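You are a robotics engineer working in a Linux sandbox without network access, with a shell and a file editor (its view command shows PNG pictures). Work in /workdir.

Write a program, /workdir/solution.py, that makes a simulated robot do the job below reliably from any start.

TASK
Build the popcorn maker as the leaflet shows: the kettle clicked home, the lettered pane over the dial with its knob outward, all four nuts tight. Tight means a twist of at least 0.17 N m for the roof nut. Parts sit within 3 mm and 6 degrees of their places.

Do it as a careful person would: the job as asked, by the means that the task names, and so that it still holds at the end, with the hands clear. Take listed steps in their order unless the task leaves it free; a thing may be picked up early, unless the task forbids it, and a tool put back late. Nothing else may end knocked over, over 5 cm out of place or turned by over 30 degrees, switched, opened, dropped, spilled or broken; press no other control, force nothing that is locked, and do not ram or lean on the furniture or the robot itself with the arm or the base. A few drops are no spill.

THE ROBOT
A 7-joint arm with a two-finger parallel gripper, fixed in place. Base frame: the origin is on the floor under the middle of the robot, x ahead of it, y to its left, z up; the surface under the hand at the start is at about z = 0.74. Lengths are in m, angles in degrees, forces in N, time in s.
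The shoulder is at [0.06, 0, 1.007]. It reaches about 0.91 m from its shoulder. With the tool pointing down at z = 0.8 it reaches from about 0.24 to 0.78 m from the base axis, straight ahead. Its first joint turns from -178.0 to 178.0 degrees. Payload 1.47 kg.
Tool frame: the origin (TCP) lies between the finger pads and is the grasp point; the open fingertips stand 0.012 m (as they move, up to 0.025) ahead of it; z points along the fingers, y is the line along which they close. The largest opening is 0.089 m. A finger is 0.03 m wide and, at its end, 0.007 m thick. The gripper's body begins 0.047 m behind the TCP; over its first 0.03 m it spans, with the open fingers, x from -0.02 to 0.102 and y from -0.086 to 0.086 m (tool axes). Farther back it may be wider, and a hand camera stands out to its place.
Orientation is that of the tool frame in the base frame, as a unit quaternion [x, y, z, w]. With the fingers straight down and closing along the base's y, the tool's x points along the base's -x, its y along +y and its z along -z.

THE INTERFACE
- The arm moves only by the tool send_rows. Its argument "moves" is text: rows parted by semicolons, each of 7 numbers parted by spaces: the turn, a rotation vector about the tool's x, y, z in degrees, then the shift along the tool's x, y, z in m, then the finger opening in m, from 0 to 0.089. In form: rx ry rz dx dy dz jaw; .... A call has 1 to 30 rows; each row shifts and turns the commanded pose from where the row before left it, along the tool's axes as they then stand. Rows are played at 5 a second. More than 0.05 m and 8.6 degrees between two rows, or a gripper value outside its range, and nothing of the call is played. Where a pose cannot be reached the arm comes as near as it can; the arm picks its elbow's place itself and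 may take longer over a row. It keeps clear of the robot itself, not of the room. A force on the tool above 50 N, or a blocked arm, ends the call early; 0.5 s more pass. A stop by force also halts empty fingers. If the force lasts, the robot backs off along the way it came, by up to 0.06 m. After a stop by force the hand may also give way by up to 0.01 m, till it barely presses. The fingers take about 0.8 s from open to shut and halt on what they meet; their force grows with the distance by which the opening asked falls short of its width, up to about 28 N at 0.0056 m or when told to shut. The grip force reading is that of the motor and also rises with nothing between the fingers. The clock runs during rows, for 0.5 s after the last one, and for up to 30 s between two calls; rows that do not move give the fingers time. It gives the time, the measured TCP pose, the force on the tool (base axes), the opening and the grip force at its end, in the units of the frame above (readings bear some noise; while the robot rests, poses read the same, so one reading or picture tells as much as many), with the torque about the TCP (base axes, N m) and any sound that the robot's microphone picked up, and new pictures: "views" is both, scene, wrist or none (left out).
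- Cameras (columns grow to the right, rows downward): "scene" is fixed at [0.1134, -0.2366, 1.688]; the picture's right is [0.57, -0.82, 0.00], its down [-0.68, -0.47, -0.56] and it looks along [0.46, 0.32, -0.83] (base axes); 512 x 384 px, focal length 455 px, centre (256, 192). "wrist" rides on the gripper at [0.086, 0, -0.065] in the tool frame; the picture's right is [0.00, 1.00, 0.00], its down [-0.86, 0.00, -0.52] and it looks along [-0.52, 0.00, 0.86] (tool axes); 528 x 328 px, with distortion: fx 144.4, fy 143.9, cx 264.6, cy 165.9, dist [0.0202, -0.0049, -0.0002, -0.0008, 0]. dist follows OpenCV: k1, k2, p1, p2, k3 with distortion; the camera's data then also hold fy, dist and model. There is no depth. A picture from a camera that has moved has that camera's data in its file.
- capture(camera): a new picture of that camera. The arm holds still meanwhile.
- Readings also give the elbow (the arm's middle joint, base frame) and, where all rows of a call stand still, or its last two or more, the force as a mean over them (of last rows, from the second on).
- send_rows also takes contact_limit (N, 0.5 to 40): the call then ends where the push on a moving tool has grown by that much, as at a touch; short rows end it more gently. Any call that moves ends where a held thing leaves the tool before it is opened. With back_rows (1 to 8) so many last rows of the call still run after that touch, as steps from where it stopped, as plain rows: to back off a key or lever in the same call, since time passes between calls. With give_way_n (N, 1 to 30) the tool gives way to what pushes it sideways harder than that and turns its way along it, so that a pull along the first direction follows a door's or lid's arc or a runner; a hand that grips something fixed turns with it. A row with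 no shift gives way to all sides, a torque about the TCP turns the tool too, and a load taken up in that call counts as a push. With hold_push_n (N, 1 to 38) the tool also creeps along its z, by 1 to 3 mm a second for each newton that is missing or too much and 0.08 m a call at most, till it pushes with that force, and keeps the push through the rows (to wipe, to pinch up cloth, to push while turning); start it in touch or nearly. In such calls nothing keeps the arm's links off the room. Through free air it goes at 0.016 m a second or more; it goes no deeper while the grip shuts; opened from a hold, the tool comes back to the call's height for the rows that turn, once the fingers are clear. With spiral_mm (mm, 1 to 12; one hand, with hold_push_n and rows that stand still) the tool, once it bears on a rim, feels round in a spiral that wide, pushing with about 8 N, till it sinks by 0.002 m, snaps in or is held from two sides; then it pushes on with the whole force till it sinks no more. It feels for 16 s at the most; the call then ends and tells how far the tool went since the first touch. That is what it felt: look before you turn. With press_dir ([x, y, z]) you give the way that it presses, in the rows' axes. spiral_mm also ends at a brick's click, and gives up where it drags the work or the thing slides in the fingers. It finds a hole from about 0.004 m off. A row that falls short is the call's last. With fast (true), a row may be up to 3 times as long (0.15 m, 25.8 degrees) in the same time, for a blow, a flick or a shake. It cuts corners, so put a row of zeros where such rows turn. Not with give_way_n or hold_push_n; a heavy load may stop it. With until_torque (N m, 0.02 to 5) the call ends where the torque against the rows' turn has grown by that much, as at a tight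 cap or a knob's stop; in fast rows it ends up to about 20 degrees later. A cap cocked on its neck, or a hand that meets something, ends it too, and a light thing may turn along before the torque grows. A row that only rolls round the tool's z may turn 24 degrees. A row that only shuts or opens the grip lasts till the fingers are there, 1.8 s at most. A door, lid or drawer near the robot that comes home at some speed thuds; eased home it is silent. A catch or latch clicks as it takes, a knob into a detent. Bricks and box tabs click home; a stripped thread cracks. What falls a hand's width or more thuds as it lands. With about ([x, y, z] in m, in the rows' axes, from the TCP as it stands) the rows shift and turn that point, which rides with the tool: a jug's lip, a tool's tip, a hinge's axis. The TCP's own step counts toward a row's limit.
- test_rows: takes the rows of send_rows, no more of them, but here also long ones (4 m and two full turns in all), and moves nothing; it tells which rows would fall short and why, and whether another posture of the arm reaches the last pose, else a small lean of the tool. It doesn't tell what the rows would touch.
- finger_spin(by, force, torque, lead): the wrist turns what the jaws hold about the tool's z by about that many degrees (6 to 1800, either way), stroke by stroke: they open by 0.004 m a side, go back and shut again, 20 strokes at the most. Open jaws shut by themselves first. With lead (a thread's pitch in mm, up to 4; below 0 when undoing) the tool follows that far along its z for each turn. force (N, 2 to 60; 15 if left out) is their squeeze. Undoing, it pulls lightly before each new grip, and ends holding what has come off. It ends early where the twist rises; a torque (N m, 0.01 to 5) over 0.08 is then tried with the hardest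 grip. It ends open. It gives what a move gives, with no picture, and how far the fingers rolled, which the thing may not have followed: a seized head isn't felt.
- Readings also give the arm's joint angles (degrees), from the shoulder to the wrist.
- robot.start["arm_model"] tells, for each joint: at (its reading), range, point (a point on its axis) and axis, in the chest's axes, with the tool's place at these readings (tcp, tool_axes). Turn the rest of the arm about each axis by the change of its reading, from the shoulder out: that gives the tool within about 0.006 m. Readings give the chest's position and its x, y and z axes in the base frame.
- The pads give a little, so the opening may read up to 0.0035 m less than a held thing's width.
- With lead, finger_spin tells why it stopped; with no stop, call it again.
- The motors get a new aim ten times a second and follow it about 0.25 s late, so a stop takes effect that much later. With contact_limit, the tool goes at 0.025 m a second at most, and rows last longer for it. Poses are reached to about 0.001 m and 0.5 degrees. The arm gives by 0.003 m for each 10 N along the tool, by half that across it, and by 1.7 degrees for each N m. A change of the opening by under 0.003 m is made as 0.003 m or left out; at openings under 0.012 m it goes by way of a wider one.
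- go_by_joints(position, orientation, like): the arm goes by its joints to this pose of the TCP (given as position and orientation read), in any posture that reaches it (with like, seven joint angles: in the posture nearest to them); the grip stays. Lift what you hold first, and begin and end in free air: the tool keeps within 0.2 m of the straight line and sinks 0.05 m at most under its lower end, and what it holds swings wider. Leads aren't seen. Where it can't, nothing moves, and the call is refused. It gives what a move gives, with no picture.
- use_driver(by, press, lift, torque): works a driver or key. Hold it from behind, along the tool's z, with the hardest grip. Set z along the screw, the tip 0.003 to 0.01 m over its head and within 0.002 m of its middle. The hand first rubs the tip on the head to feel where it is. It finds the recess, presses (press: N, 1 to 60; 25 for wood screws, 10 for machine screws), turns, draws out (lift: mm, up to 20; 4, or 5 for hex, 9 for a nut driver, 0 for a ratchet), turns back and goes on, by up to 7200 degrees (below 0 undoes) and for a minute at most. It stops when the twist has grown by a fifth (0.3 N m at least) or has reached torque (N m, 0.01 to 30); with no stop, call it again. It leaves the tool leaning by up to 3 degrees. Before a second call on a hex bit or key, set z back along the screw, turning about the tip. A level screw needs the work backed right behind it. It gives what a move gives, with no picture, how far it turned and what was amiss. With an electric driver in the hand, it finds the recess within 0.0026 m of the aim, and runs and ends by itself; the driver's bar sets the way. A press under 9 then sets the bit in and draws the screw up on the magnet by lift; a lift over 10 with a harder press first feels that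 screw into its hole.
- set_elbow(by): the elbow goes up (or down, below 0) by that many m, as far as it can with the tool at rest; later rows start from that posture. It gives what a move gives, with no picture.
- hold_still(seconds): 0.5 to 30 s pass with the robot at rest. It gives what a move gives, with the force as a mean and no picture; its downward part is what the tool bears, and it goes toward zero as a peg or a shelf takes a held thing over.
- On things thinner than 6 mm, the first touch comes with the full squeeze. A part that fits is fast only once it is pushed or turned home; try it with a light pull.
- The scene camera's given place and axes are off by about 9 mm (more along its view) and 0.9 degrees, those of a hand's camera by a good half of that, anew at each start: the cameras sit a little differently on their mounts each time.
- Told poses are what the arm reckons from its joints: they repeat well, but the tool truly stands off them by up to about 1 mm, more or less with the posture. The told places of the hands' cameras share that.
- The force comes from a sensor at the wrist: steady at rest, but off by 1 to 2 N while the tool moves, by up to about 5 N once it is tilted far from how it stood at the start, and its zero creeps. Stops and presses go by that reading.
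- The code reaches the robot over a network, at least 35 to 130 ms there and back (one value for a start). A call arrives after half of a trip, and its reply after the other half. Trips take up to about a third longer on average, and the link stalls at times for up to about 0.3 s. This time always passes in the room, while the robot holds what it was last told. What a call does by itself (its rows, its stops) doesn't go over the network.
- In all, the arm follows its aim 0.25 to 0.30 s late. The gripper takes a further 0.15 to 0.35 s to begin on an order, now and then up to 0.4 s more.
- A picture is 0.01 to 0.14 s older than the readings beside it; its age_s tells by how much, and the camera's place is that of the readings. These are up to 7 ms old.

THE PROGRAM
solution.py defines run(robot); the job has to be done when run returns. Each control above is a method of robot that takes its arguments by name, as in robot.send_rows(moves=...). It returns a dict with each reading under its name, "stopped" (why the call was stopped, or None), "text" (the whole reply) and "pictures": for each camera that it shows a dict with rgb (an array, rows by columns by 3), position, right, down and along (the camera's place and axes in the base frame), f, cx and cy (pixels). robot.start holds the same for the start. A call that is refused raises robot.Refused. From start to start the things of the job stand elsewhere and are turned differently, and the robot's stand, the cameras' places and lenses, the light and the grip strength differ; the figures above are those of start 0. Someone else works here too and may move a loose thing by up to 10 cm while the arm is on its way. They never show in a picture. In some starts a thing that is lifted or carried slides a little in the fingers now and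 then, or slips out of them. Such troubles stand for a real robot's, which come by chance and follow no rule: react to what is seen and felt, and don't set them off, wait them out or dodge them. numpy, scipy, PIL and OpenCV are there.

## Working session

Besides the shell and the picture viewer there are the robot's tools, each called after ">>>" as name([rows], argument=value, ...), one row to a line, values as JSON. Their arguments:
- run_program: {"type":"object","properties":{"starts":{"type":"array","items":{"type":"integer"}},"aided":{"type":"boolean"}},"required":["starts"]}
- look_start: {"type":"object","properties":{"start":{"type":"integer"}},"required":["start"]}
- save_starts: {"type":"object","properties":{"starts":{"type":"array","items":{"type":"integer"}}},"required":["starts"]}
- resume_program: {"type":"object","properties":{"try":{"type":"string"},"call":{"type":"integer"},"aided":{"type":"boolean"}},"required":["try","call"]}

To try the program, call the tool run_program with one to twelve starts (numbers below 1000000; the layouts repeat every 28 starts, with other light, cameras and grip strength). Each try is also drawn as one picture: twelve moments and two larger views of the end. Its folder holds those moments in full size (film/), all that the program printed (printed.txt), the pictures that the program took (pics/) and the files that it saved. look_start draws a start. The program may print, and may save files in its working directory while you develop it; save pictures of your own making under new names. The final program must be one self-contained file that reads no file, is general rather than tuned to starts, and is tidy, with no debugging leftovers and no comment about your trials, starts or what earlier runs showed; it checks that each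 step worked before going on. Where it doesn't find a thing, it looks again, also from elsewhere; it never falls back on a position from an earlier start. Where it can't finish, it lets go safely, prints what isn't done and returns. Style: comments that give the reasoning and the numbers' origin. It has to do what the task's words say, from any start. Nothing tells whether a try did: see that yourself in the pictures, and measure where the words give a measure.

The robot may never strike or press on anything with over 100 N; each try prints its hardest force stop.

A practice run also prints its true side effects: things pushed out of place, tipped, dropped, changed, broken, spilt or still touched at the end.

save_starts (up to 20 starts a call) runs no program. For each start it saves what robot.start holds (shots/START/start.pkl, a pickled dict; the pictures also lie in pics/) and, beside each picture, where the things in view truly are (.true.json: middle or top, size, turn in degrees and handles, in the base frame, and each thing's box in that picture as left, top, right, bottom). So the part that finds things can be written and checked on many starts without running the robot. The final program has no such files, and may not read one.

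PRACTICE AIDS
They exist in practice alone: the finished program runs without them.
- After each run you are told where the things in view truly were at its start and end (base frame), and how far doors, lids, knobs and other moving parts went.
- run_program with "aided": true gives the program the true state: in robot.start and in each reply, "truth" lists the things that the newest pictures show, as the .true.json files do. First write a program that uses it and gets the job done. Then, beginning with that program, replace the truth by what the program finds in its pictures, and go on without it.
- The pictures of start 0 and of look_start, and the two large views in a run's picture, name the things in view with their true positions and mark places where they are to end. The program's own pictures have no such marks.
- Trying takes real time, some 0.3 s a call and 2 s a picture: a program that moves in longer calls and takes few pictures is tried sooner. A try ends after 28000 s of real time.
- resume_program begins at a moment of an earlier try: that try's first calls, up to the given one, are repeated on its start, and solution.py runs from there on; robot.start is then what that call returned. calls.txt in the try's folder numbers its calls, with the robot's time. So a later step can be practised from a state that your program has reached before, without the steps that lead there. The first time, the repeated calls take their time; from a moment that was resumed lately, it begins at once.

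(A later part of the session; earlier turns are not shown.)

```bash
cd /workdir && cat dev/p4_parts.py dev/p6_hand.py
```

```text
# ---------------------------------------------------------------------------- the parts
# Each part's frame has its origin under its middle, and z up; the base's is on its deck.

TABLE, MAT = 0.740, 0.748
DECK = 0.050        # the deck's height over the mat
ROD = 0.065         # the rods stand this far from the base's middle along both of its axes
ROD_TOP = 0.133     # over the deck
POST_TOP = 0.120


def base_outline(eye):
    return np.vstack([square(0.0823, 0, 16, 1, 0.008),
                      fourfold(shifted(square(0.0102, 0, 3, -1, 0.002), ROD, ROD))])


def catcher_outline(eye):
    return np.vstack([square(0.0502, 0.024, 10, 1, 0.008), ring(0.0201, 0.003, 24)])


def kettle_outline(eye):
    return np.vstack([ring(0.0279, 0.048, 32), ring(0.0248, 0.048, 24),
                      cylinder(0.028, 0, 0.048, eye, 16)])


def lid_outline(eye):
    return np.vstack([ring(0.029, 0.010, 32), cylinder(0.0078, 0.012, 0.023, eye, 16, 0, 2)])


def stirrer_outline(eye):
    edges = [cylinder(0.007, 0.006, 0.032, eye, 12, 0, 5)]
    if eye[2] > 0.040:
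        edges += [ring(0.0068, 0.032, 12), ring(0.003, 0.032, 10, -1)]
    side = 0.001 * np.sign(eye[1])
    for end in (-1, 1):
        edges += [line((0.009 * end, y, z), (0.022 * end, y, z), 4)
                  for y, z in ((-side, 0.008), (side, 0.001))]
    return np.vstack(edges)


def nut_outline(eye):
    """A knurled head on a narrower collar."""
    edges = [cylinder(0.0124, 0.0035, 0.018, eye, 24, 0, 5)]
    if eye[2] > 0.030:
        edges += [ring(0.0124, 0.018, 16), ring(0.003, 0.018, 12, -1)]
    elif eye[2] < -0.010:
        edges += [ring(0.0124, 0.0035, 12), ring(0.003, 0, 8, -1),
                  cylinder(0.009, 0, 0.0035, eye, 16, 0, 1)]
    else:
        edges.append(cylinder(0.009, 0, 0.003, eye, 12, 0, 2))
    return np.vstack(edges)


def post_end(z):
    half, slot, floor = 0.010, 0.0019, 0.0061
    return np.vstack([ring(0.0032, z, 12, -1),
                      fourfold(line((half, -half + 0.001, z), (half, -slot - 0.001, z), 3),
                               line((half, slot + 0.001, z), (half, half - 0.001, z), 3),
                               line((half, -slot, z), (floor, -slot, z), 1),
                               line((floor, -slot, z), (floor, slot, z), 1),
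                               line((floor, slot, z), (half, slot, z), 1))])


def post_outline(eye):
    edges = [post_end(0.124)] if eye[2] > 0.124 else []
    if eye[2] < 0 or np.abs(eye[:2]).max() <= 0.010 and not edges:
        edges.append(post_end(0) * (1, 1, 1, 1, 1, 1, -1))
    for quarter in QUARTERS:
        x, y, _ = quarter.inverse()(eye)
        if x > 0.010:
            edges.append(placed(line((0.01, -0.009, 0), (0.01, 0.009, 0), 6), quarter))
        if (x > 0.010) != (y > 0.010):
            edges.append(placed(line((0.01, 0.01, 0), (0.01, 0.01, 0.124), 14), quarter))
    return np.vstack(edges)


def roof_outline(eye):
    return np.vstack([square(0.0818, 0.0055, 12, 0, 0.008), square(0.0421, 0.0055, 10, 1, 0.003),
                      fourfold(shifted(ring(0.0034, 0.0055, 8), ROD, ROD))])


def band(low, high, eye):
    """The outline of a pane's coloured band; the pane lies in its frame's x-z plane."""
    side = 1.0 if eye[1] > 0 else -1.0
    near, far, end = 0.0019 * side, -0.0019 * side, 0.0516
    edges = [line((-end, far, high), (end, far, high), 16),
             line((-end, near, low if abs(eye[1]) > 0.008 else high),
                  (end, near, low if abs(eye[1]) > 0.008 else high), 16)]
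    for x in (-end, end):
        edges.append(line((x, far, high), (x, near, high), 2))
        if abs(eye[1]) > 0.008:
            edges.append(line((x, near, low), (x, near, high), 4))
    return np.vstack(edges)


RED_BANDS = [(0.1025, 0.1157), (0.0033, 0.0165)]  # from and to what height, on a side pane
LETTERED_BAND = [(0.0853, 0.1163)]
KNOB = np.array([0, 0.0115, 0.040])  # the middle of the cap of the lettered pane's knob


def pane_outline(eye):
    return band(*RED_BANDS[0], eye)


def hatch_outline(eye):
    return band(*LETTERED_BAND[0], eye)


def sheet_outline(bands, eye):
    """All edges of a pane, however it lies: its own, and those of its bands."""
    face = Pose(R=turn(90 * X)) + 0.0015 * np.sign(eye[1]) * Y
    edges = [shifted(rectangle(0.0585, 0.0595, 0, 8, 8), 0, 0.0595)]
    edges += [shifted(rectangle(0.0516, (high - low) / 2, 0, 12, 3), 0, (low + high) / 2)
              for low, high in bands]
    return placed(np.vstack(edges), face)


def rack_outline(eye):
    return rectangle(0.065, 0.0072, 0.016, 20, 6)


def spread(low, high, step=0.005):
    return np.linspace(low, high, int(np.ceil((high - low) / step)) + 1)


def tube(radius, low, high):
    count = max(1, int(radius / 0.0008))
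    return np.vstack([ring(radius, z, count)[:, :3] for z in spread(low, high)])


def block(half_x, half_y, low, high, step=0.005):
    axes = spread(-half_x, half_x, step), spread(-half_y, half_y, step), spread(low, high, step)
    return np.stack(np.meshgrid(*axes), -1).reshape(-1, 3)


def around(points):
    return np.vstack([quarter(points) for quarter in QUARTERS])


class Grip:
    """A way to hold a part: the tool's pose in the part's frame, and the width it grips."""

    def __init__(self, spot, width, depth, yaw, lean):
        """The pads close on `spot`, with the fingertips `depth` beyond it."""
        axes = hand_axes(yaw, lean)
        self.pads = (tip_length(width) - depth) * Z  # that spot in the tool frame
        self.tool = Pose(spot - axes @ self.pads, axes)
        self.spot, self.width = np.array(spot), width
        self.exact = True  # whether the part stays as it is when the fingers shut


ROUND, SQUARE, FLAT = range(0, 360, 15), range(0, 360, 90), (0, 180)
LEANS = (0, 12, 24, 36)


def grips_on(height, width, depth, yaws, leans=LEANS):
    return [Grip(height * Z, width, depth, yaw, lean) for yaw in yaws for lean in leans]


def grips_across(height, width, depth):
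    """Grips for turning round a part that lies with its x axis level."""
    return (grips_on(height, width, depth, (90, 270), (-90, 90))
            + grips_on(height, width, depth - 0.004, (90, 270), (-115, -65, 65, 115)))


def snatching_grips(nut, ahead):
    """Grips from all sides on a nut however it lies, with the fingertips so far past its middle.

    At most it is 0.03 m across. The fingertips' lower corners stay just off the floor.
    """
    grips, foot = [], Pose(nut.middle()).at_height(nut.points()[:, 2].min())
    for yaw, lean in itertools.product(ROUND, (0, -20, 20, -35, 35, -50, 50)):
        height = max(0.006, 0.002 + 0.015 * np.sin(np.radians(abs(lean))))
        grip = Grip(height * Z + np.sign(lean) * ahead * level(yaw), 0.030, 0, yaw, lean)
        grip.tool = nut.pose.inverse() @ foot @ grip.tool
        grip.spot, grip.exact = nut.sort.middle, False
        grips.append(grip)
    return grips


def righting_grip(y, z, width):
    """Fingers that lean 39 degrees to take a lying part, and 51 the other way to set it down.

    At more than 39 degrees the camera would touch the table.
    """
    return [Grip((0, y, z), width, 0, 270, 51)]


def knob_grip(yaw, lean, spin):
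    """Fingers that lean 35 degrees to take the lettered pane by its knob as it lies, and 55
    the other way to stand it up. Their leading corners stay just off its face."""
    grip = Grip(KNOB - 0.009 * Z, 0.013, 0, yaw, lean)
    grip.tool, grip.spot = moved(grip.tool, np.array([0, 0, 0, 0, spin, 0]), Pose(KNOB)), KNOB
    return grip


class Sort:
    """What like parts share.

    outline(eye): their edges. body: points that fill them. grips: for fitting them;
    rough_grips: only for moving them about; righting: for standing up one that lies. yaws: turns that leave them the same in their
    place. symmetry: the period and step in which yaws are tried in pictures. tumbles: the
    tilts at which they also come to rest. stroke: how far they go down into their place.
    slide: the most that they can slide in the fingers and still be held. fringe: further
    points that the hand keeps clear of once they are built in.
    """

    def __init__(self, name, outline, body, grips=(), rough_grips=(), righting=(), yaws=ROUND,
                 symmetry=(1, 1), tumbles=(), stroke=0.0, slide=0.02, fringe=np.zeros((0, 3))):
        self.name, self.outline, self.pieces, self.body = name, outline, body, np.vstack(body)
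        self.grips, self.righting = grips, righting
        self.all_grips = [*grips, *rough_grips, *righting]
        self.yaws, self.symmetry, self.tumbles, self.stroke = yaws, symmetry, tumbles, stroke
        self.slide, self.fringe = slide, fringe
        low, high = self.body.min(0), self.body.max(0)
        self.middle, self.radius, self.height = (low + high) / 2, high[0], high[2]


BASE = Sort("base", base_outline,
            [block(0.082, 0.082, -DECK, 0, 0.012), tube(0.020, 0, 0.028),
             around(tube(0.002, 0, ROD_TOP) + (ROD, ROD, 0))],
            grips_on(0.016, 0.040, 0.008, SQUARE, (0, 12)), symmetry=(90, 3),
            fringe=block(0.005, 0.010, -0.036, -0.016) + (0.087, 0.046, 0))  # the dial
CATCHER = Sort("catcher", catcher_outline,
               [block(0.05, 0.05, 0, 0.003, 0.01), around(block(0.05, 0, 0, 0.024) + 0.0485 * Y)],
               [Grip(quarter((along, 0.0485, 0.016)), 0.003, 0.008, quarter.yaw + yaw, lean)
                for quarter in QUARTERS for along in (-0.015, 0.015)
                for yaw in FLAT for lean in (0, 12)],
               yaws=SQUARE, symmetry=(90, 5), stroke=0.028)
KETTLE = Sort("kettle", kettle_outline, [tube(0.028, 0, 0.048), tube(0.025, 0.02, 0.048)],
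              grips_on(0.036, 0.056, 0.008, ROUND, (0, 12)),
              grips_on(0.034, 0.056, 0.006, ROUND, (24, 36, 48)), stroke=0.010)
# Only upright fingers fit into the kettle with the stirrer.
STIRRER = Sort("stirrer", stirrer_outline, [tube(0.007, 0, 0.032), block(0.0225, 0.001, 0, 0.008)],
               grips_on(0.027, 0.014, 0.006, ROUND, [0]),
               grips_on(0.025, 0.014, 0.004, ROUND, (-12, 12, 24))
               + grips_across(0.027, 0.014, 0.005), righting_grip(0.0042, 0.017, 0.014),
               symmetry=(180, 15), tumbles=[90], stroke=0.026)
LID = Sort("lid", lid_outline,
           [tube(radius, 0.010, 0.010) for radius in (0.013, 0.018, 0.023, 0.029)]
           + [tube(0.024, 0, 0.005), tube(0.008, 0.010, 0.023)],
           grips_on(0.018, 0.016, 0.0055, ROUND, [0]),
           grips_on(0.018, 0.016, 0.003, ROUND, [12]) + grips_on(0.018, 0.016, 0.0005, ROUND, [24]),
           stroke=0.008)
POST = Sort("post", post_outline, [block(0.01, 0.01, 0, 0.124, 0.007)],
            grips_on(0.112, 0.020, 0.010, SQUARE), grips_across(0.062, 0.020, 0.007),
            righting_grip(0.002, 0.098, 0.020),
            yaws=SQUARE, symmetry=(90, 10), tumbles=[90], stroke=ROD_TOP + 0.004)
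RACK = Sort("rack", rack_outline, [block(0.065, 0.007, 0, 0.016, 0.007)], symmetry=(180, 4))
PANE_BODY = block(0.0585, 0, 0, 0.119, 0.007)
# Quarter turns of a pane in its own plane, each of which brings another edge to the top.
SPINS = [Pose(0.0595 * Z, turn(angle * Y)) @ Pose(-0.0595 * Z) for angle in SQUARE]
# A deep grip keeps a pane from turning; a hand that leans far has no room for it.
PANE_GRIPS = (grips_on(0.100, 0.003, 0.014, FLAT, (0, 12, 24))
              + grips_on(0.109, 0.003, 0.010, FLAT, (36, 48)))
# For a pane that has fallen: on an edge, or on a corner, by which it can be turned.
EDGE_GRIPS = [Grip((along, 0, 0.119), 0.003, 0.020, yaw, lean)
              for along in (0, -0.03, 0.03) for lean in (0, -25, 25) for yaw in FLAT]
CORNER_GRIPS = [Grip((0.0585 * end, 0, 0.119), 0.003, 0.034, 90 + 90 * end * way, 45 * way)
                for end in (-1, 1) for way in (-1, 1)]
KNOB_GRIPS = [knob_grip(*way, spin) for way in ((270, 55), (90, -55)) for spin in ROUND]
PANE = Sort("side pane", pane_outline, [PANE_BODY], PANE_GRIPS, yaws=FLAT, stroke=ROD_TOP,
            slide=0.034)
HATCH = Sort("lettered pane", hatch_outline, [PANE_BODY], PANE_GRIPS, yaws=[0], stroke=ROD_TOP,
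             slide=0.034)
ROOF = Sort("roof", roof_outline,
            [block(0.082, 0.082, 0, 0.0055, 0.01), tube(0.016, 0.017, 0.017),
             tube(0.010, 0.02, 0.038)],
            grips_on(0.031, 0.020, 0.007, ROUND, [0])
            + grips_on(0.031, 0.020, 0.005, ROUND, (12, 24)),
            yaws=SQUARE, symmetry=(90, 3), stroke=0.013,
            # A hand that comes from above cannot get under the eaves.
            fringe=around(block(0.082, 0, -POST_TOP, 0, 0.01) + 0.082 * Y))
# A nut on its head is first tipped by 75 degrees; from there it falls onto its side.
TIPPING_GRIP = Grip(0.0102 * Z, 0.025, 0, 270, 155)
NUT = Sort("nut", nut_outline, [tube(0.0125, 0.0035, 0.018), tube(0.009, 0, 0.0035)],
           grips_on(0.012, 0.025, 0.006, ROUND, [0]) + grips_on(0.012, 0.025, 0.003, ROUND, [0]),
           grips_on(0.012, 0.025, 0.003, ROUND, (-20, 20))
           + grips_on(0.014, 0.025, 0.004, ROUND, (-35, 35))
           + grips_across(0.011, 0.025, 0.008) + [TIPPING_GRIP],
           righting_grip(-0.0013, 0.0133, 0.025), tumbles=(44, 90, 180), stroke=0.008)

# The pegs that hold the posts and the stirrer ready, from the middle of the mat.
PEGS = np.vstack([tube(0.0025, 0, 0.020) + (-0.0995, 0.175 + 0.070 * k, 0) for k in range(4)]
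                 + [tube(0.0025, 0, 0.009) + (-0.095, -0.165, 0)])

SMALL = (NUT, STIRRER)  # both of brass, and alike from afar
PANES = (PANE, HATCH)
BANDS = {PANE: ("red", RED_BANDS), HATCH: ("cream", LETTERED_BAND)}


class Part:
    def __init__(self, sort, pose):
        self.sort, self.pose, self.built = sort, pose, False
        self.certainty = 0.0  # that it is of this sort
        self.rack = None      # the rack in which it stands, if it is a pane and upright

    def points(self):
        return self.pose(self.sort.body)

    def middle(self):
        return self.pose(self.sort.middle)

    def astray(self):
        return self.sort in PANES and not (self.built or self.rack)


# ---------------------------------------------------------------------------- handling

def clearance(tool, gap, points):
    """The distance from the hand to the nearest of some points."""
    local = tool.inverse()(points)
    local = local[(np.abs(local - (0.02, 0, -0.12)) < (0.11, 0.12, 0.18)).all(1)]
    if len(local) == 0:
        return 0.03
    boxes = hand_boxes(gap)
    outside = np.maximum(boxes[:, None, 0] - local, local - boxes[:, None, 1]).clip(0)
    return np.sqrt((outside ** 2).sum(2).min())


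def arm_clearance(tool, points):
    """The distance from the middle line of the wrist and forearm to the nearest of some points."""
    wrist, aside, forearm = posture(tool)
    middles = wrist + np.vstack([0.076 * aside, np.outer(spread(0, 0.2, 0.04), -forearm)])
    return distance.cdist(middles, points).min()


@functools.lru_cache
def hand_points(gap):
    return np.vstack([corners(box) for box in hand_boxes(gap)])

< truncated lines 331-362 >
... 3))  # points on them
        self.parts = []
        self.lost = True          # whether a survey is due
        self.misses = []          # tool poses at which a grip went wrong
        self.held = None          # the part in the fingers,
        self.hold = None          # its pose in the tool frame,
        self.grip = None          # the way it was taken,
        self.sighted = None       # and where the camera sees it, which is off by a little

    def snap(self):
        _DEV['call'] += 1; _DEV['pic'] += 1  #dev
        reply = self.arm.robot.capture(camera="wrist")
        view = View(reply["pictures"]["wrist"], self.arm.tool.p, self.arm.gap, self.mount)
        #<dev
        view.number = _DEV['pic']; view.truth = reply.get('truth')
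        with open('pics.txt', 'a') as f: f.write(_json.dumps({'n': _DEV['pic'], 'tcp': self.arm.tool.p.tolist(), 'gap': self.arm.gap, 'mount': self.mount.tolist(), 'held': self.held and self.held.sort.name, 'hold': self.held and [self.hold.p.tolist(), self.hold.R.tolist()], 'truth': view.truth, 'tag': _DEV.get('tag')}) + '\n')
        #>dev
        return view

    def obstacles(self, but=None):
        parts = [part for part in self.parts if part not in (but, self.held)]
        return np.vstack([self.pegs, self.leaflet] + [part.points() for part in parts]
                         + [part.pose(part.sort.fringe) for part in parts if part.built])

    def above_all(self, tool):
        """The pose raised until the hand and its load clear everything that stands."""
        bottom = tool(hand_points(self.arm.jaw))[:, 2].min()
        if self.held:
            sort = self.held.sort
            bottom = min(bottom, (tool @ self.hold)(sort.body)[:, 2].min() - sort.slide + 0.01)
        roofed = any(part.sort is ROOF and part.built for part in self.parts)
        skyline = MAT + DECK + ROD_TOP + (0.030 if roofed else 0)
        return tool + max(0, skyline + 0.015 - bottom) * Z

    def kept_in(self, tool):
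        return tool + self.floor.leeway(outskirts(tool)) if self.floor else tool

    def climb(self, tool):
        heights = spread(tool.p[2], self.above_all(tool).p[2], 0.04)
        return [within_reach(tool.at_height(z)) for z in heights[1:]]

    def travel(self, target, rest=0):
        """Goes up, across and down to a pose."""
        if self.twisted(60) and not self.held:
            self.start_afresh()
        up, down = [self.arm.aim] + self.climb(self.arm.aim), self.climb(target)[::-1] + [target]
        # A turn of the hand can swing its load lower than it hangs at either end.
        across = [within_reach(self.kept_in(self.above_all(tool)))
                  for tool in between(up[-1], down[0], 0.045)]
        self.arm.go(*up[1:], *across[:-1], *down, rest=rest)

    def twisted(self, limit):
        """The elbow drifts aside over many moves, and would take joints to their stops."""
        return abs(self.arm.reply["joint angles"][2]) > limit

    def withdraw(self):
        """Rises over everything."""
        if not self.twisted(45):
            self.arm.go(self.arm.aim, *self.climb(self.arm.aim))
        if self.twisted(45):
            log('  elbow', self.arm.reply['joint angles'])  #dev
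            self.start_afresh()

    def start_afresh(self):
        """Unwinds the arm. Going by joints may sink the tool by 0.05 m, so it rises first."""
        safe = self.above_all(self.arm.aim + -0.05 * Z) + 0.05 * Z
        if safe.p[2] > self.arm.aim.p[2] + 0.001:
            self.arm.play(between(self.arm.aim, self.above_all(self.arm.aim), 0.04))
            self.arm.play(between(self.arm.aim, within_reach(safe), 0.04))
        self.arm.untwist(Pose((0.46, 0.2, max(1.04, safe.p[2])), hand_axes(0, 10)))

    def look(self, camera, heading=0.0, lean=0.0):
        """A picture with the camera at a place, or as much higher as it takes to be clear."""
        tool, obstacles = self.kept_in(viewpoint(camera, heading, lean)), self.obstacles()
        while clearance(tool, OPEN, obstacles) < 0.015 and tool.p[2] < 1.1:
            tool = within_reach(tool + 0.01 * Z)
        self.travel(tool, rest=1)
        return self.snap()

    def look_at(self, points, camera):
        """A picture from a place, with the hand turned so that it shows the points well."""
        def cost(choice):
            tool = self.kept_in(viewpoint(camera, *choice))
            lens = tool @ CAMERA
            x, y, z = lens.inverse()(points).T
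            # The part of the picture that is sharp and lies above the fingers.
            inside = (np.abs(x) < 1.3 * z) & (-0.9 * z < y) & (y < 0.12 * z)
            return (10 * (not reachable(tool)) - 5 * inside.mean() + choice[1] / 60
                    + 30 * flat_distance(lens.p, camera) + np.abs(x / z).mean() / 2
                    + abs(wrap(choice[0] - self.arm.aim.yaw)) / 360)

        azimuth = heading_of(camera - SHOULDER)
        choices = itertools.product(azimuth + np.arange(-120, 121, 30), (0, 15, 30))
        return self.look(camera, *min(choices, key=cost))

    def drawback(self, tool, gap, points, stroke):
        """A cost for working at a tool pose and up to `stroke` above it; infinite if we cannot."""
        top = tool + stroke * Z
        if tool.tilt < 120 or not (reachable(tool) and reachable(top)):
            return np.inf
        if self.floor.leeway(outskirts(tool)).any():
            return np.inf
        # A hand that leans far brings the arm, whose joints are 0.07 m in radius, low down.
        if tool.tilt < 145 and arm_clearance(tool, points) < 0.075:
            return np.inf
        hand = tool(hand_points(gap))
        room = clearance(tool, gap, points)
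        if room < 0.001 or (hand[:, 2] - self.floor.height(hand, 0.002)).min() < 0.0004:
            return np.inf
        spare, bend, roll = wrist_state(top)
        return ((max(0, 0.012 - room) / 0.005) ** 2 + (max(0, 0.04 - spare) / 0.02) ** 2
                + (roll / 110) ** 4 + max(0, 30 - bend) / 15 + (180 - tool.tilt) / 24)

    def path_cost(self, tools, gap, points):
        """The worst drawback along some poses, given a clear way down to them and up again."""
        worst = 0
        for tool in tools:
            worst = max(worst, self.drawback(tool, gap, points, 0.03))
            if worst == np.inf:
                return worst
        shafts = [tool + z * Z for tool in (tools[0], tools[-1]) for z in (0.03, 0.06, 0.1)]
        return worst if all(clearance(tool, gap, points) > 0.003 for tool in shafts) else np.inf

    def mishandled(self, tool):
        """How often a grip at about this pose has gone wrong."""
        return sum(np.linalg.norm(miss.p - tool.p) < 0.015
                   and np.linalg.norm(rotvec(miss.R @ tool.R.T)) < 40 for miss in self.misses)

    def plan(self, part, goals, grips, stroke):
        """The best grip and goal: reachable and clear both where the part is and where it goes."""
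        others, known = self.obstacles(but=part), {}
        best, choice = np.inf, None
        for grip in grips:
            tool = part.pose @ grip.tool
            first = self.drawback(tool, min(OPEN, grip.width + 0.016), others, 0.05)
            # Pads that close on a slope would push the part away along the table.
            first += (tool.R[2, 1] / 0.15) ** 2 if abs(tool.R[2, 1]) < 0.35 else np.inf
            first += 4 * self.mishandled(tool)
            if clearance(tool, grip.width, others) < 0.001:
                continue  # the fingers would shut on something else as well
            for goal in goals if first < best else []:
                there = goal @ grip.tool
                key = np.round(np.append(there.p * 1000, there.R * 100)).astype(int).tobytes()
                if key not in known:
                    known[key] = self.drawback(there, grip.width + 0.004, others, stroke + 0.02)
                if first + known[key] < best:
                    best, choice = first + known[key], (grip, goal)
        log('plan', part.sort.name, part.pose, round(best, 2), choice and (part.pose @ choice[0].tool, choice[1] @ choice[0].tool))  #dev
        return choice

    def close_on(self, part, grip):
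        """From just above a grip, goes down and shuts the fingers."""
        arm, tool = self.arm, part.pose @ grip.tool
        arm.go(tool + 0.04 * rise(tool))
        if not arm.push(tool, step=0.005, contact_limit=4):
            raise Failed(f"the fingers met something on their way to the {part.sort.name}")
        arm.settle(tool, 0.0005, tries=3)
        arm.grip(0)
        # The pads give, so the opening reads a little under the width.
        least = max(0.001, grip.width - 0.004 if grip.exact else grip.width / 2)
        if not least < arm.gap < grip.width + 0.002:
            raise Failed(f"the fingers missed the {part.sort.name}")
        hold = arm.tool.inverse() @ part.pose
        # The fingers have drawn the part to the middle between them, and square to their faces.
        closing = hold.R @ grip.tool.R[:, 1]
        if grip.exact and (part.sort.yaws is ROUND or part.sort is ROOF):
            closing = unit(Y - hold.R[1, 2] * hold.R[:, 2])
        axes = turn(np.degrees(np.cross(closing, Y))) @ hold.R
        self.hold = Pose(hold(grip.spot) * (1, 0, 1) - axes @ grip.spot, axes)
        self.held, self.grip, arm.loaded = part, grip, True
        _DEV['tag'] = 'gripped ' + part.sort.name  #dev
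        self.sighted = None
        if grip.exact and part.sort not in PANES:  # the camera sees a pane only edge on
            self.sighted, _ = self.fit_held(self.snap(), self.hold)

    def approach(self, part, grip):
        """Goes to just above a grip, and looks whether the part is still there."""
        self.arm.jaw = min(OPEN, grip.width + 0.016)
        tool = part.pose @ grip.tool
        self.travel(tool + 0.045 * rise(tool), rest=1)
        if part.sort not in PANES:  # from there a pane shows only its edge
            _DEV['tag'] = 'pregrasp ' + part.sort.name  #dev
            view = self.snap()
            pose, _ = fit_pose([view], part.sort.outline, part.pose, (0.001, 0.001, 0, 0, 0, 1))
            seen = resemblance([view], part.sort, pose)
            log('  pregrasp', part.sort.name, round(seen, 2), np.round((pose.p - part.pose.p) * 1e3, 1)); dbg('pre', view, placed(part.sort.outline(pose.inverse()(view.camera.p)), pose))  #dev
            if seen < 0.25:
                self.lost = True
                raise Failed(f"the {part.sort.name} is no longer where it was")
            part.pose = pose

    def pick(self, part, grip):
        self.misses.append(part.pose @ grip.tool)
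        self.approach(part, grip)
        self.close_on(part, grip)
        self.misses.pop()
        # What had to be snatched may lie under an overhang, so it is drawn back along the fingers.
        self.arm.go(self.arm.aim + 0.03 * (Z if grip.exact else -self.arm.aim.R[:, 2]), step=0.007)

    def fit_held(self, view, hold):
        """The held part's pose in the tool frame; it can only slide or swing between the pads."""
        sort, pads = self.held.sort, view.tool @ Pose(self.grip.pads)
        pose, _ = fit_pose([view], sort.outline, view.tool @ hold,
                           (0.001, 0.0003, 0.002, 0.3, 2, 0.5), about=pads)
        return view.tool.inverse() @ pose, resemblance([view], sort, pose)

    def watch_held(self):
        """Takes a picture, and follows the held part if it has slid in the fingers."""
        view, sort = self.snap(), self.held.sort
        #<dev
        tr = ''
        if view.truth:
            c = (view.tool @ self.hold)(sort.middle); t = min(view.truth, key=lambda t: np.linalg.norm(c - t['centre']))
            tr = f"TRUE {np.round((t['centre'] - c) * 1e3, 1)} tilt {t['tilt']} vs {(view.tool @ self.hold).tilt:.0f}"
        if sort in PANES: log('  held', sort.name, tr)
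        #>dev
        if self.sighted is None:
            return view
        pads = Pose(self.grip.pads)
        drops = np.outer(np.arange(-0.004, 0.021, 0.001), -Z)
        guesses = []
        for swing in range(-20, 21, 2):
            pose = view.tool @ moved(self.sighted, np.array([0, 0, 0, 0, swing, 0]), pads)
            scores = likeness([view], sort.outline, pose, drops)
            guesses.append((scores.max(), view.tool.inverse() @ (pose + drops[scores.argmax()])))
        seen, score = self.fit_held(view, max(guesses, key=lambda guess: guess[0])[1])
        still = resemblance([view], sort, view.tool @ self.sighted)
        change = seen @ self.sighted.inverse()
        slid = score > still + 0.12
        #<dev
        log('  held', sort.name, 'like', round(still, 2), round(score, 2), 'SLID' if slid else '', 'd', np.round(view.tool.R @ ((change @ self.hold)(sort.middle) - self.hold(sort.middle)) * 1e3, 1), round(rotvec(change.R)[1], 1), tr)
        dbg('held', view, placed(sort.outline((view.tool @ seen).inverse()(view.camera.p)), view.tool @ seen))
        #>dev
        if slid:
            self.hold, self.sighted = change @ self.hold, seen
        for piece in sort.pieces:
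            view.hide((view.tool @ self.hold)(piece))
        return view

    def above(self, goal):
        """How far the held part still stands above its goal."""
        return (self.arm.tool @ self.hold).p[2] - goal.p[2]

    def feel(self, force, spiral=None):
        """Presses straight down, if need be feeling round for a hole."""
        options = {"spiral_mm": spiral} if spiral else {}
        self.arm.play([self.arm.aim] * 3, hold_push_n=force,
                      press_dir=(-self.arm.aim.R[2]).tolist(), **options)
        if not self.arm.stopped:
            # The robot's aim now lies deeper than the tool, by what the arm gives.
            self.arm.aim = self.arm.aim + -force / 1500 * Z

    def release(self):
        arm = self.arm
        self.held.pose = arm.tool @ self.hold
        self.held, arm.loaded = None, False
        arm.grip(self.grip.width + 0.006)
        arm.go(arm.aim + 0.03 * rise(arm.aim), step=0.01)

    def set_down(self, goal):
        """Carries the held part to a goal, and lowers it there until it touches."""
        self.travel(goal @ self.hold.inverse() + 0.025 * Z, rest=1)
        self.watch_held()
        self.arm.go(goal @ self.hold.inverse() + 0.015 * Z)
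        self.arm.push(self.arm.aim + -0.025 * Z, step=0.003, contact_limit=3)

    def touch(self, point, aside):
        """Shuts the fingers and feels how far something stands above a point; None if nothing.

        The hand stands `aside`, in its own axes.
        """
        arm = self.arm
        axes = hand_axes(arm.aim.yaw)
        tool = Pose(point + axes @ aside + tip_length(0) * Z, axes)
        arm.go(arm.aim + max(0, tool.p[2] + 0.02 - arm.aim.p[2]) * Z)
        arm.grip(0)
        arm.go(tool.at_height(arm.aim.p[2]), rest=1)
        if arm.push(tool + -0.005 * Z, step=0.003, contact_limit=2):
            return None
        log('  touch', round((arm.tool.p[2] - tool.p[2]) * 1e3, 1))  #dev
        return arm.tool.p[2] - tool.p[2]
```

```bash
cd /workdir && cat dev/p3_vision.py; cat dev/data.py; cat dev/stage5.py; cat tmp/m1.py; cat tmp/m6.py; cat tmp/f1.py
```

```text
# ---------------------------------------------------------------------------- pictures

def colour(rgb, name):
    """How surely pixels have a colour, by the logs of red over green and blue over green.

    These measure about 0.3 and -1.2 on brass, 1.3 and -0.4 on red paint, -0.05 and 0 on the
    mat, 0.3 and -0.5 on wood, and 0.1 and -0.25 on the pale deck and on paper. Light and
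    camera shift them by up to 0.07; shade hardly does.
    """
    logs = np.log(rgb.clip(0) + 4)
    red, blue = logs[..., 0] - logs[..., 1], logs[..., 2] - logs[..., 1]

    def over(value, limit, blur=0.1):
        return np.clip(0.5 + (value - limit) / blur, 0, 1)

    if name == "brass":
        # Wood in deep shade is as yellow as bright brass, but dark brass is yellower still.
        return over(-blue, np.interp(rgb[..., 1], (50, 150), (1.2, 0.72)), 0.2) * over(-red, -0.9)
    if name == "red":
        return over(red, 0.75, 0.3)
    if name == "mat":
        return over(blue - red, -0.15)
    # Wood seen through a pane has the hue of the lettered band's cream, but is duller.
    warm, bright, blur = (0.22, 4.95, 0.6) if name == "cream" else (0.1, 4.4, 0.3)
    return over(red - blue, warm) * over(blue - red, -0.58) * over(logs[..., 1], bright, blur)


def grain(rgb):
    """Edges as complex numbers: twice the angle across the edge, and a strength up to 1."""
    logs = np.log(rgb.clip(0) + 16)
    slope = cv2.Sobel(logs, -1, 0, 1, scale=1 / 8) + 1j * cv2.Sobel(logs, -1, 1, 0, scale=1 / 8)
    # The wood's own grain changes the logs by up to 0.04 a pixel.
    return (slope ** 2).mean(2) / ((np.abs(slope) ** 2).mean(2) + 0.06 ** 2)


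class View:
    """One picture of the hand camera, with its place corrected by the mount's error."""

    def __init__(self, picture, tcp, gap, mount):
        self.rgb = picture["rgb"].astype(np.float32)
        self.focal = np.array([picture["f"], picture["fy"]])
        self.centre = np.array([picture["cx"], picture["cy"]])
        self.distortion = np.array(picture["dist"], float)
        u, _, vt = np.linalg.svd(np.transpose([picture[k] for k in ("right", "down", "along")]))
        # The camera's axes are told more finely than the tool's, so take those from the
        # picture; the place comes from the arm, so that eye and hand share one frame.
        self.tool = Pose(tcp, u @ vt @ CAMERA.R.T)
        self.told = self.tool @ CAMERA
        self.gap = gap
        self.mount_at(mount)
        self.mask_hand()
        slopes = grain(self.rgb)
        self.grain = np.stack([slopes.real, slopes.imag], -1).astype(np.float32)

    def mount_at(self, mount):
        self.camera = self.told @ Pose(mount[:3], turn(mount[3:]))
        return self

    def mask_hand(self):
        """Marks in `free` the pixels that the hand itself does not cover."""
        self.free = np.zeros(self.rgb.shape[:2], np.uint8)
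        self.free[3:-3, 3:-3] = 1
        boxes = hand_boxes(self.gap)
        for box in (boxes[0], *boxes[6:]):
            self.hide(self.tool(corners(box + [[-0.0015], [0.0015]])))
        self.free[285:] = 0  # from this row on there is only the gripper's body

    def hide(self, points, mask=None):
        hull = cv2.convexHull(np.round(self.project(points)).astype(np.int32))
        cv2.fillConvexPoly(self.free if mask is None else mask, hull, 0)

    def project(self, points):
        seen = (np.asarray(points, float) - self.camera.p) @ self.camera.R
        depth = np.maximum(seen[..., 2], 1e-3)
        x, y = seen[..., 0] / depth, seen[..., 1] / depth
        k1, k2, p1, p2, _ = self.distortion
        r = np.minimum(x * x + y * y, 5.0)  # the lens model holds only within the picture
        k = 1 + k1 * r + k2 * r * r
        x, y = np.clip(x, -9, 9), np.clip(y, -9, 9)
        bent = [x * k + 2 * p1 * x * y + p2 * (r + 2 * x * x),
                y * k + 2 * p2 * x * y + p1 * (r + 2 * y * y)]
        return self.centre + self.focal * np.stack(bent, -1)

    def sample(self, pixels, image=None, how=cv2.INTER_CUBIC):
        pixels = np.atleast_2d(pixels).astype(np.float32)
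        grid = pixels if pixels.ndim == 3 else pixels[None]
        values = cv2.remap(self.rgb if image is None else image, grid, None, how)
        return values if pixels.ndim == 3 else values[0]

    def shows(self, pixels):
        return self.sample(pixels, self.free, cv2.INTER_NEAREST) > 0


# An edge is an array of samples: place (3), direction (3), and a sign. Seen with the edge
# running ahead, the sign is 1 if its left is the brighter side, -1 if its right is, else 0.

def line(a, b, count, sign=0):
    a, b = np.array(a, float), np.array(b, float)
    along = (np.arange(count)[:, None] + 0.5) / count
    return np.hstack([a + along * (b - a), np.tile([*unit(b - a), sign], (count, 1))])


def ring(radius, z, count, sign=0, span=(0.0, 360.0)):
    t = np.radians(span[0] + (np.arange(count) + 0.5) / count * (span[1] - span[0]))
    c, s, one = np.cos(t), np.sin(t), np.ones(count)
    return np.stack([radius * c, radius * s, z * one, -s, c, 0 * one, sign * one], 1)


def placed(edges, pose):
    return np.hstack([pose(edges[:, :3]), edges[:, 3:6] @ pose.R.T, edges[:, 6:]])


QUARTERS = [upright((0, 0, 0), yaw) for yaw in (0, 90, 180, 270)]


def fourfold(*edges):
    return np.vstack([placed(np.vstack(edges), quarter) for quarter in QUARTERS])


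def square(half, z, count, sign=0, corner=0.0):
    return fourfold(line((half, corner - half, z), (half, half - corner, z), count, sign))


def rectangle(a, b, z, count_a, count_b):
    return np.vstack([line((-a, y, z), (a, y, z), count_a) for y in (-b, b)]
                     + [line((x, -b, z), (x, b, z), count_b) for x in (-a, a)])


def shifted(edges, x, y):
    return edges + (x, y, 0, 0, 0, 0, 0)


def cylinder(radius, low, high, eye, count, sign=0, flank=3):
    """The outline of an upright cylinder as seen from `eye`."""
    toward, away = heading_of(eye), np.hypot(*eye[:2])
    if away < 1.3 * radius:
        return ring(radius, high if eye[2] > low else low, count, sign)
    half = np.degrees(np.arccos(radius / away))
    near, far = (low, high) if eye[2] > low else (high, low)
    left, right = radius * level(toward + half), radius * level(toward - half)
    if eye[2] <= low:
        sign = -sign
    return np.vstack([ring(radius, near, count // 2, sign, (toward - half, toward + half)),
                      line(left + near * Z, left + far * Z, flank, sign),
                      ring(radius, far, count // 2, sign, (toward + half, toward + 360 - half)),
                      line(right + far * Z, right + near * Z, flank, sign)])


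def in_picture(view, edges):
    """The samples' pixels, and the unit normals there that point to the edge's left."""
    pixels = view.project(edges[:, :3])
    ahead = view.project(edges[:, :3] + 1e-4 * edges[:, 3:6]) - pixels
    ahead /= np.linalg.norm(ahead, axis=1, keepdims=True) + 1e-12
    return pixels, np.stack([ahead[:, 1], -ahead[:, 0]], 1)


def find_edges(view, edges, reach):
    """For each sample, the best colour step within `reach` pixels across it, and its weight."""
    pixels, normals = in_picture(view, edges)
    offsets = np.arange(-reach - 1, reach + 1.01, 0.25)
    profile = view.sample(pixels[:, None] + offsets[None, :, None] * normals[:, None])
    change, offsets = profile[:, 4:] - profile[:, :-4], offsets[2:-2]
    slope = np.linalg.norm(change, axis=2)
    peaks = np.zeros(slope.shape, bool)
    peaks[:, 2:-2] = (slope[:, 2:-2] >= slope[:, 1:-3]) & (slope[:, 2:-2] > slope[:, 3:-1])
    peaks &= change.sum(2) * edges[:, 6:] >= 0
    best = np.argmax(peaks * np.sqrt(slope) * np.exp(-0.5 * (offsets / reach) ** 2), 1)
    best, each = np.clip(best, 2, len(offsets) - 3), np.arange(len(edges))
    before, top, after = (slope[each, best + k] for k in (-2, 0, 2))
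    vertex = 0.25 * np.clip((before - after) / np.minimum(before - 2 * top + after, -1e-6), -2, 2)
    found = pixels + (offsets[best] + vertex)[:, None] * normals
    # Grain alone gives steps of about 3 grey levels a pixel; 15 is a clear edge.
    weight = np.clip((top - 3) / 12, 0, 1) * peaks.any(1)
    shown = view.shows(pixels)
    return found, normals, weight * shown, shown


def fit_edges(model, sigma, reaches):
    """Fits parameters, 0 at first and likely within `sigma`, so that edges match pictures.

    model(x, fresh) gives [(view, edges)]; it may pick other samples only when `fresh`.
    Returns x and the share of the visible samples that lie on an edge.
    """
    sigma = np.asarray(sigma, float)
    free = np.flatnonzero(sigma)
    x = np.zeros(len(sigma))
    for reach in reaches:
        matches = [find_edges(view, edges, reach) for view, edges in model(x, True)]
        weight, shown = (np.concatenate([match[k] for match in matches]) for k in (2, 3))

        def misses(x):
            return np.concatenate([((view.project(edges[:, :3]) - match[0]) * match[1]).sum(1)
                                   for (view, edges), match in zip(model(x, False), matches)])

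        miss = misses(x)
        slopes = np.stack([(misses(x + 1e-3 * sigma * np.eye(len(x))[k]) - miss) * 1e3
                           for k in free], 1)
        step = np.zeros(len(free))
        for _ in range(6):
            # Samples far off count for little; the others are good to about 0.4 pixels.
            w = weight / (1 + ((miss + slopes @ step) / (0.3 * reach)) ** 2) ** 2 / 0.4 ** 2
            step = -np.linalg.solve(slopes.T @ (slopes * w[:, None]) + np.eye(len(free)),
                                    slopes.T @ (w * miss) + x[free] / sigma[free])
        x[free] += step * sigma[free]
    agree = (np.abs(misses(x)) < 0.7) & (weight > 0.2)
    return x, agree.sum() / max(shown.sum(), 0.3 * len(shown))


def likeness(views, outline, pose, shifts=((0, 0, 0),)):
    """The mean strength of the pictures' edges along an outline, for each shift of its pose."""
    total = count = 0
    for view in views:
        edges = placed(outline(pose.inverse()(view.camera.p)), pose)
        across = (in_picture(view, edges)[1] @ (1j, 1)) ** 2
        pixels = view.project(edges[:, :3] + np.array(shifts)[:, None])
        seen, shown = view.sample(pixels, view.grain, cv2.INTER_LINEAR), view.shows(pixels)
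        total += ((seen[..., 0] * across.real + seen[..., 1] * across.imag) * shown).mean(1)
        count += shown.mean(1)
    return total / np.maximum(count, 0.4 * len(views))


def overlap(views, pieces, pose, name):
    """How well the shadow of some convex pieces covers a patch of one colour, from 0 to 1."""
    both = either = 1e-6
    for view in views:
        hulls = [view.project(pose(piece)) for piece in pieces]
        low, high = np.vstack(hulls).min(0), np.vstack(hulls).max(0)
        cell = (high - low).max() / 32
        corner = (low + high) / 2 - 24 * cell
        shadow = np.zeros((48, 48), np.uint8)
        for hull in hulls:
            points = np.round((hull - corner) / cell * 16).astype(np.int32)
            cv2.fillConvexPoly(shadow, cv2.convexHull(points), 1, shift=4)
        pixels = corner + cell * np.dstack(np.meshgrid(np.arange(48), np.arange(48)))
        patch, shown = colour(view.sample(pixels), name), view.shows(pixels)
        both += (patch * shadow)[shown].sum()
        either += np.maximum(patch, shadow)[shown].sum()
    return both / either


def moved(pose, x, about):
    """The pose shifted by x[:3] and turned by x[3:6] in the frame `about`."""
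    return about @ Pose(x[:3], turn(x[3:6])) @ about.inverse() @ pose


def fit_pose(views, outline, pose, sigma, reaches=(3, 2, 1.5, 1.2), about=None):
    """Refines a thing's pose. outline(eye) gives its edges as seen from there, in its frame."""
    about = about or Pose(pose.p)
    samples = []

    def model(x, fresh):
        now = moved(pose, x, about)
        if fresh:
            samples[:] = [outline(now.inverse()(view.camera.p)) for view in views]
        return [(view, placed(edges, now)) for view, edges in zip(views, samples)]

    x, quality = fit_edges(model, sigma, reaches)
    return moved(pose, x, about), quality


import sys,glob,json,os; sys.path.insert(0,'/workdir/dev')
from sol import *
from sol import _DEV
_DEV['on']=False
def load(d,which=None):
    d=glob.glob(f'/workdir/runs/{d}*')[0] if not d.startswith('/') else d
    fs=[f for f in sorted(glob.glob(d+'/pics/*wrist.png'),key=lambda f:int(f.split('/')[-1].split('_')[0])) if not f.endswith('/000_wrist.png')]; meta=[json.loads(l) for l in open(d+'/pics.txt')]
    out=[]
    for k,(f,m) in enumerate(zip(fs,meta)):
        if which is not None and k+1 not in which: continue
        p=json.load(open(f[:-4]+'.json')); p['rgb']=cv2.imread(f)[...,::-1]
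        v=View(p,np.array(m['tcp']),m['gap'],np.array(m['mount'])); v.number=m['n']; v.meta=m; out.append(v)
    return out
def truth(start):
    seen=[]
    for c in ['scene','wrist']:
        for t in json.load(open(f'/workdir/shots/{start%28}/pics/000_{c}.true.json'))['things']:
            if not any(s['name']==t['name'] and s['centre']==t['centre'] for s in seen): seen.append(t)
    return seen
def true_base(start):
    t=[t for t in truth(start) if 'base' in t['name']][0]; p=upright([*t['centre'][:2],.798],t['yaw']-90); return p+-0.004*p.R[:,0]
def fix_mount(views,base):
    m=np.zeros(6)
    for n,re in((64,(10,8,6,4,3)),(None,(2,1.5,1.2))):
        E=placed(base_outline(None)[:n],base)
        x,q=fit_edges(lambda x,f:[(v.mount_at(m+x),E) for v in views],[.01,.01,.01,1,1,1],re); m=m+x
    for v in views: v.mount_at(m)
    return m,q
def montage(n=6,f='/workdir/tmp/a.png'):
    ims=_DEV.pop('ims'); n=min(n,len(ims))
    while len(ims)%n: ims.append(np.zeros_like(ims[0]))
    cv2.imwrite(f,np.vstack([np.hstack(ims[i:i+n]) for i in range(0,len(ims),n)]))
S17=[112,114,116,117,118,119,121,123,125,128,132,138]
def staged_drop(job, seat, share):
    arm, sort = job.arm, job.held.sort
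    target = within_reach(job.base.pose @ seat @ job.hold.inverse() + (sort.stroke + sort.slide) * Z)
    up, down = [arm.aim] + job.climb(arm.aim), job.climb(target)[::-1] + [target]
    across = [within_reach(job.kept_in(job.above_all(t))) for t in between(up[-1], down[0], 0.045)]
    poses = []
    for t in up[1:] + across[:-1] + down: poses += between(poses[-1] if poses else arm.aim, t, 0.045)
    n = int(share * min(len(poses) - 3, 26)); rows = []; wide = job.grip.width + 0.009
    for i, pose in enumerate(poses[:min(30, n + 4)]):
        m = arm.aim.inverse() @ pose; arm.aim = pose
        rows.append(" ".join(f"{v:.5f}" for v in (*rotvec(m.R), *m.p, 0 if i < n else wide)))
    _DEV['call'] += 1
    arm._read(arm.robot.send_rows(moves="; ".join(rows))); arm._resync(); arm.jaw = wide
    log('DROP', sort.name, n, len(poses), poses[n], arm.stopped, arm.reply.get('heard'))
    arm.loaded = False; arm.grip(0); job.was_dropped = sort.name.split()[-1]
    raise Failed('staged drop')
_line_up, _let_go = Job.line_up, Job.let_go
class Stop(Exception): pass
def line_up(job, seat):
    key = (job.held.sort, job.wanted(job.held.sort))
    if job.drops.get(key): staged_drop(job, seat, job.drops[key].pop())
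    _line_up(job, seat)
def let_go(job):
    _let_go(job)
    if getattr(job, 'was_dropped', None):
        r = job.arm.robot.capture(camera="scene"); _DEV['call'] += 1
        log('TRUTH', [(t['name'], t['centre'], t.get('tilt')) for t in r.get('truth', []) if job.was_dropped in t['name']])
        job.was_dropped = None
_fetch = Job.fetch
def fetch(job, sort, vacant):
    try: return _fetch(job, sort, vacant)
    except Failed as e:
        if 'cannot be taken' in str(e) or 'was found' in str(e):
            job.futile = getattr(job, 'futile', 0) + (2 if 'cannot' in str(e) else 1)
            if job.futile > 1: log('MISHAP', e); raise Stop
        raise
Job.line_up, Job.let_go, Job.fetch = line_up, let_go, fetch
def run(robot):
    try:
        job = Job(robot); left = job.restore([(sort, list(seats)) for sort, seats in STEPS])
        rng = np.random.default_rng(int(robot.start['pictures']['scene']['rgb'].astype(int).sum()))
        first = rng.integers(0, 4)
        job.drops = {(PANE, k): [rng.random()] for k in (3, 2, 1) if k <= first}
        job.drops[HATCH, 1] = list(rng.random(2)); log('plan of drops', [(k[0].name, k[1], v) for k, v in job.drops.items()])
        if job.attempt(job.prepare):
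            job.checkpoint(left)
            while left[0][0] is not ROOF and job.attempt(job.build_in, *left[0]):
                left = [(sort, vacant) for sort, vacant in left if vacant]
                job.checkpoint(left)
        print('ended before', left[0][0].name); job.let_go()
    except Stop: log('GAVE UP'); print('GAVE UP')
    except Exception: log(_tb.format_exc()); print(_tb.format_exc()[-200:])
import sys; sys.path.insert(0,'/workdir/dev')
from data import *
import sol,pickle,glob,time,types
L=[]; sol.log=lambda *a:L.append(a)
def mock(run,k):
    d=pickle.load(open(glob.glob(f'/workdir/runs/{run}/ck_{k:02d}_*')[0],'rb'))
    s=Job.__new__(Job); s.arm=None; s.held=None; s.misses=[]; s.floor=Floor.__new__(Floor); s.floor.pose=Pose(*d['floor']); s.pegs=s.floor.pose(PEGS); s.leaflet=d['leaflet'][d['leaflet'][:,0]>.7]
    s.parts=[Part(sol._SORTS[n],Pose(*p)) for n,p,_,_ in d['parts']]
    for part,(_,_,b,r) in zip(s.parts,d['parts']):
        part.built=b
        if r is not None: part.rack=s.parts[r]
    s.base=s.parts[0]
    class Done(Exception): pass
    def mk(n):
        def f(*a): raise Done(n)
        f.__name__=n; return f
    for n in('pick','scoop','alight'): setattr(s,n,mk(n))
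    s.Done=Done; return s
def trial(s,name,pane,pose):
    pane.pose=pose; pane.rack=None; t0=time.time(); L.clear()
    try: r=(s.retrieve(pane) if pane.sort in PANES else s.shift(pane,s.base.pose))
    except s.Done as e: r=str(e)
    print(name,r,f'{time.time()-t0:.1f}s',[l[1:] for l in L if l[0] in('retrieve','shove','plan')])
def centred(c,R): return Pose(c,R)@Pose(-PANE.middle)
if __name__=='__main__':
  for k in (10,11):
    s=mock(sys.argv[1],k); B=s.base.pose.p; loose=[p for p in s.parts if p.sort in PANES and not p.built]; pane=max(loose,key=lambda p:p.pose.p[0]); rack=pane.rack
    print(s.base.pose,[ (p.sort.name[:3],p.pose.p[:2]) for p in s.parts if not p.built and p.sort in(NUT,*PANES)])
    y=B[1]-.082
    trial(s,'flat square',pane,centred((B[0]+.01,y-.075,MAT+.0015),turn(90*X)))
    trial(s,'flat 30',pane,centred((B[0]+.02,y-.086,MAT+.0015),turn(30*Z)@turn(90*X)))
    trial(s,'lean 27',pane,centred((B[0]+.03,y-.048,MAT+.028),turn(-63*X)))
    trial(s,'lean 27 side',pane,centred((B[0]+.03,y-.048,MAT+.028),turn(-63*X)@turn(90*Y)))
    trial(s,'lean 60',pane,centred((B[0],y-.025,MAT+.052),turn(-30*X)))
    trial(s,'on racks',pane,centred((rack.pose.p[0]+(-.0 if k==8 else .065),rack.pose.p[1]+.03,MAT+.0175),turn(90*Z)@turn(90*X)))
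    trial(s,'parked turned',pane,rack.pose@COCKED@SPINS[1])
    trial(s,'overhang',pane,centred((s.floor.pose.p[0]-.11,y-.02-.1,MAT+.0015),turn(90*X)))
    trial(s,'table',pane,centred((s.floor.pose.p[0]-.23,y-.1,TABLE+.0015),turn(20*Z)@turn(90*X)))
    for yy in (-.15,-.17,-.19):
      for o in (.003,.007): trial(s,f'tipped {yy} {o}',pane,s.floor.pose@Pose((.14,yy,0),turn(np.degrees(np.arcsin(.008/(.0595+o)))*Y))@centred((o,0,.0015),turn(90*Z)@turn(90*X)))
    trial(s,'035',pane,Pose((.6518,-.1886,.7506),turn(-23.2*Z)@turn(84.3*X)))
    for i in range(8):
        r=np.random.default_rng(i); a=r.uniform(0,90); h=.059*(abs(np.cos(np.radians(a)))+abs(np.sin(np.radians(a))))
        trial(s,f'rand {a:.0f}',pane,centred((r.uniform(.6,.7),r.uniform(-.315+h,y-h-.005),MAT+.0015),turn(a*Z)@turn(90*X)))
exec(open('/workdir/tmp/m1.py').read().split("if __name__")[0])
def case(st,k,p,sort):
    s=mock(f'049_start{st}',k); V=load(f'049_start{st}',range(p-4,p+1))
    loose=[q for q in s.parts if q.sort in PANES and not q.built]
    pane=max(loose,key=lambda q:q.pose.p[0]); pane.sort=sort; pane.rack=None; pane.pose=upright((*np.mean([v.camera.p for v in V],0)[:2],MAT))
    s.spot(pane,V,(.2,.2)); return s,pane
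if __name__=='__main__':
  for c in [(238,11,154,HATCH),(239,8,150,PANE),(240,11,132,HATCH),(241,8,139,PANE),(241,8,167,PANE),(246,8,146,PANE)]:
    s,pane=case(*c); seats=[seat@upright((0,0,0),yaw) for seat in dict(STEPS)[pane.sort] for yaw in pane.sort.yaws]
    print(c[0],'direct',s.plan(pane,[s.base.pose@e for e in seats],pane.sort.grips,pane.sort.stroke) is not None,L[-1][3:])
    trial(s,str(c[0]),pane,pane.pose)
    if c[0]==240:
        B=s.base.pose.p
        for i in range(10):
            r=np.random.default_rng(i); a=r.uniform(0,360); 
            trial(s,f'knob up {a:.0f}',pane,centred((r.uniform(.5,.7),B[1]-r.uniform(.17,.2),MAT+.0015),turn(a*Z)@turn(90*X)))
exec(open('/workdir/tmp/m1.py').read().split("if __name__")[0])
CASES=[(236,9,198,PANE,(.678,-.087,.749)),(237,9,152,PANE,(.775,-.129,.748)),(238,11,149,HATCH,(.474,-.214,.760)),(238,11,154,HATCH,(.474,-.214,.760)),(239,8,150,PANE,(.662,-.224,.823)),
 (240,11,127,HATCH,(.487,.204,.75)),(240,11,132,HATCH,(.487,.204,.75)),(241,8,134,PANE,(.52,-.149,.755)),(241,8,162,PANE,(.692,-.28,.807)),(243,9,135,PANE,(.475,.127,.746)),(245,8,120,PANE,(.762,-.385,.759)),(246,8,146,PANE,(.647,-.051,.805)),(247,9,102,PANE,(.668,-.279,.807))]
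sel=[int(a) for a in sys.argv[1:]]
for st,k,p,sort,c in CASES:
    if sel and st not in sel: continue
    s=mock(f'049_start{st}',k); V=load(f'049_start{st}',range(p-4,p+1))
    loose=[q for q in s.parts if q.sort in PANES and not q.built]
    pane=max(loose,key=lambda q:q.pose.p[0]); pane.sort=sort; pane.rack=None; pane.pose=upright((*np.mean([v.camera.p for v in V],0)[:2],MAT))
    t0=time.time(); sc=s.spot(pane,V,(.2,.2))
    print(st,p,round(sc,2),np.round((pane.middle()-c)*1e3),pane.pose,np.round(pane.pose.R[2],2),L[-2][2][:4],f'{time.time()-t0:.1f}s',flush=True)
```

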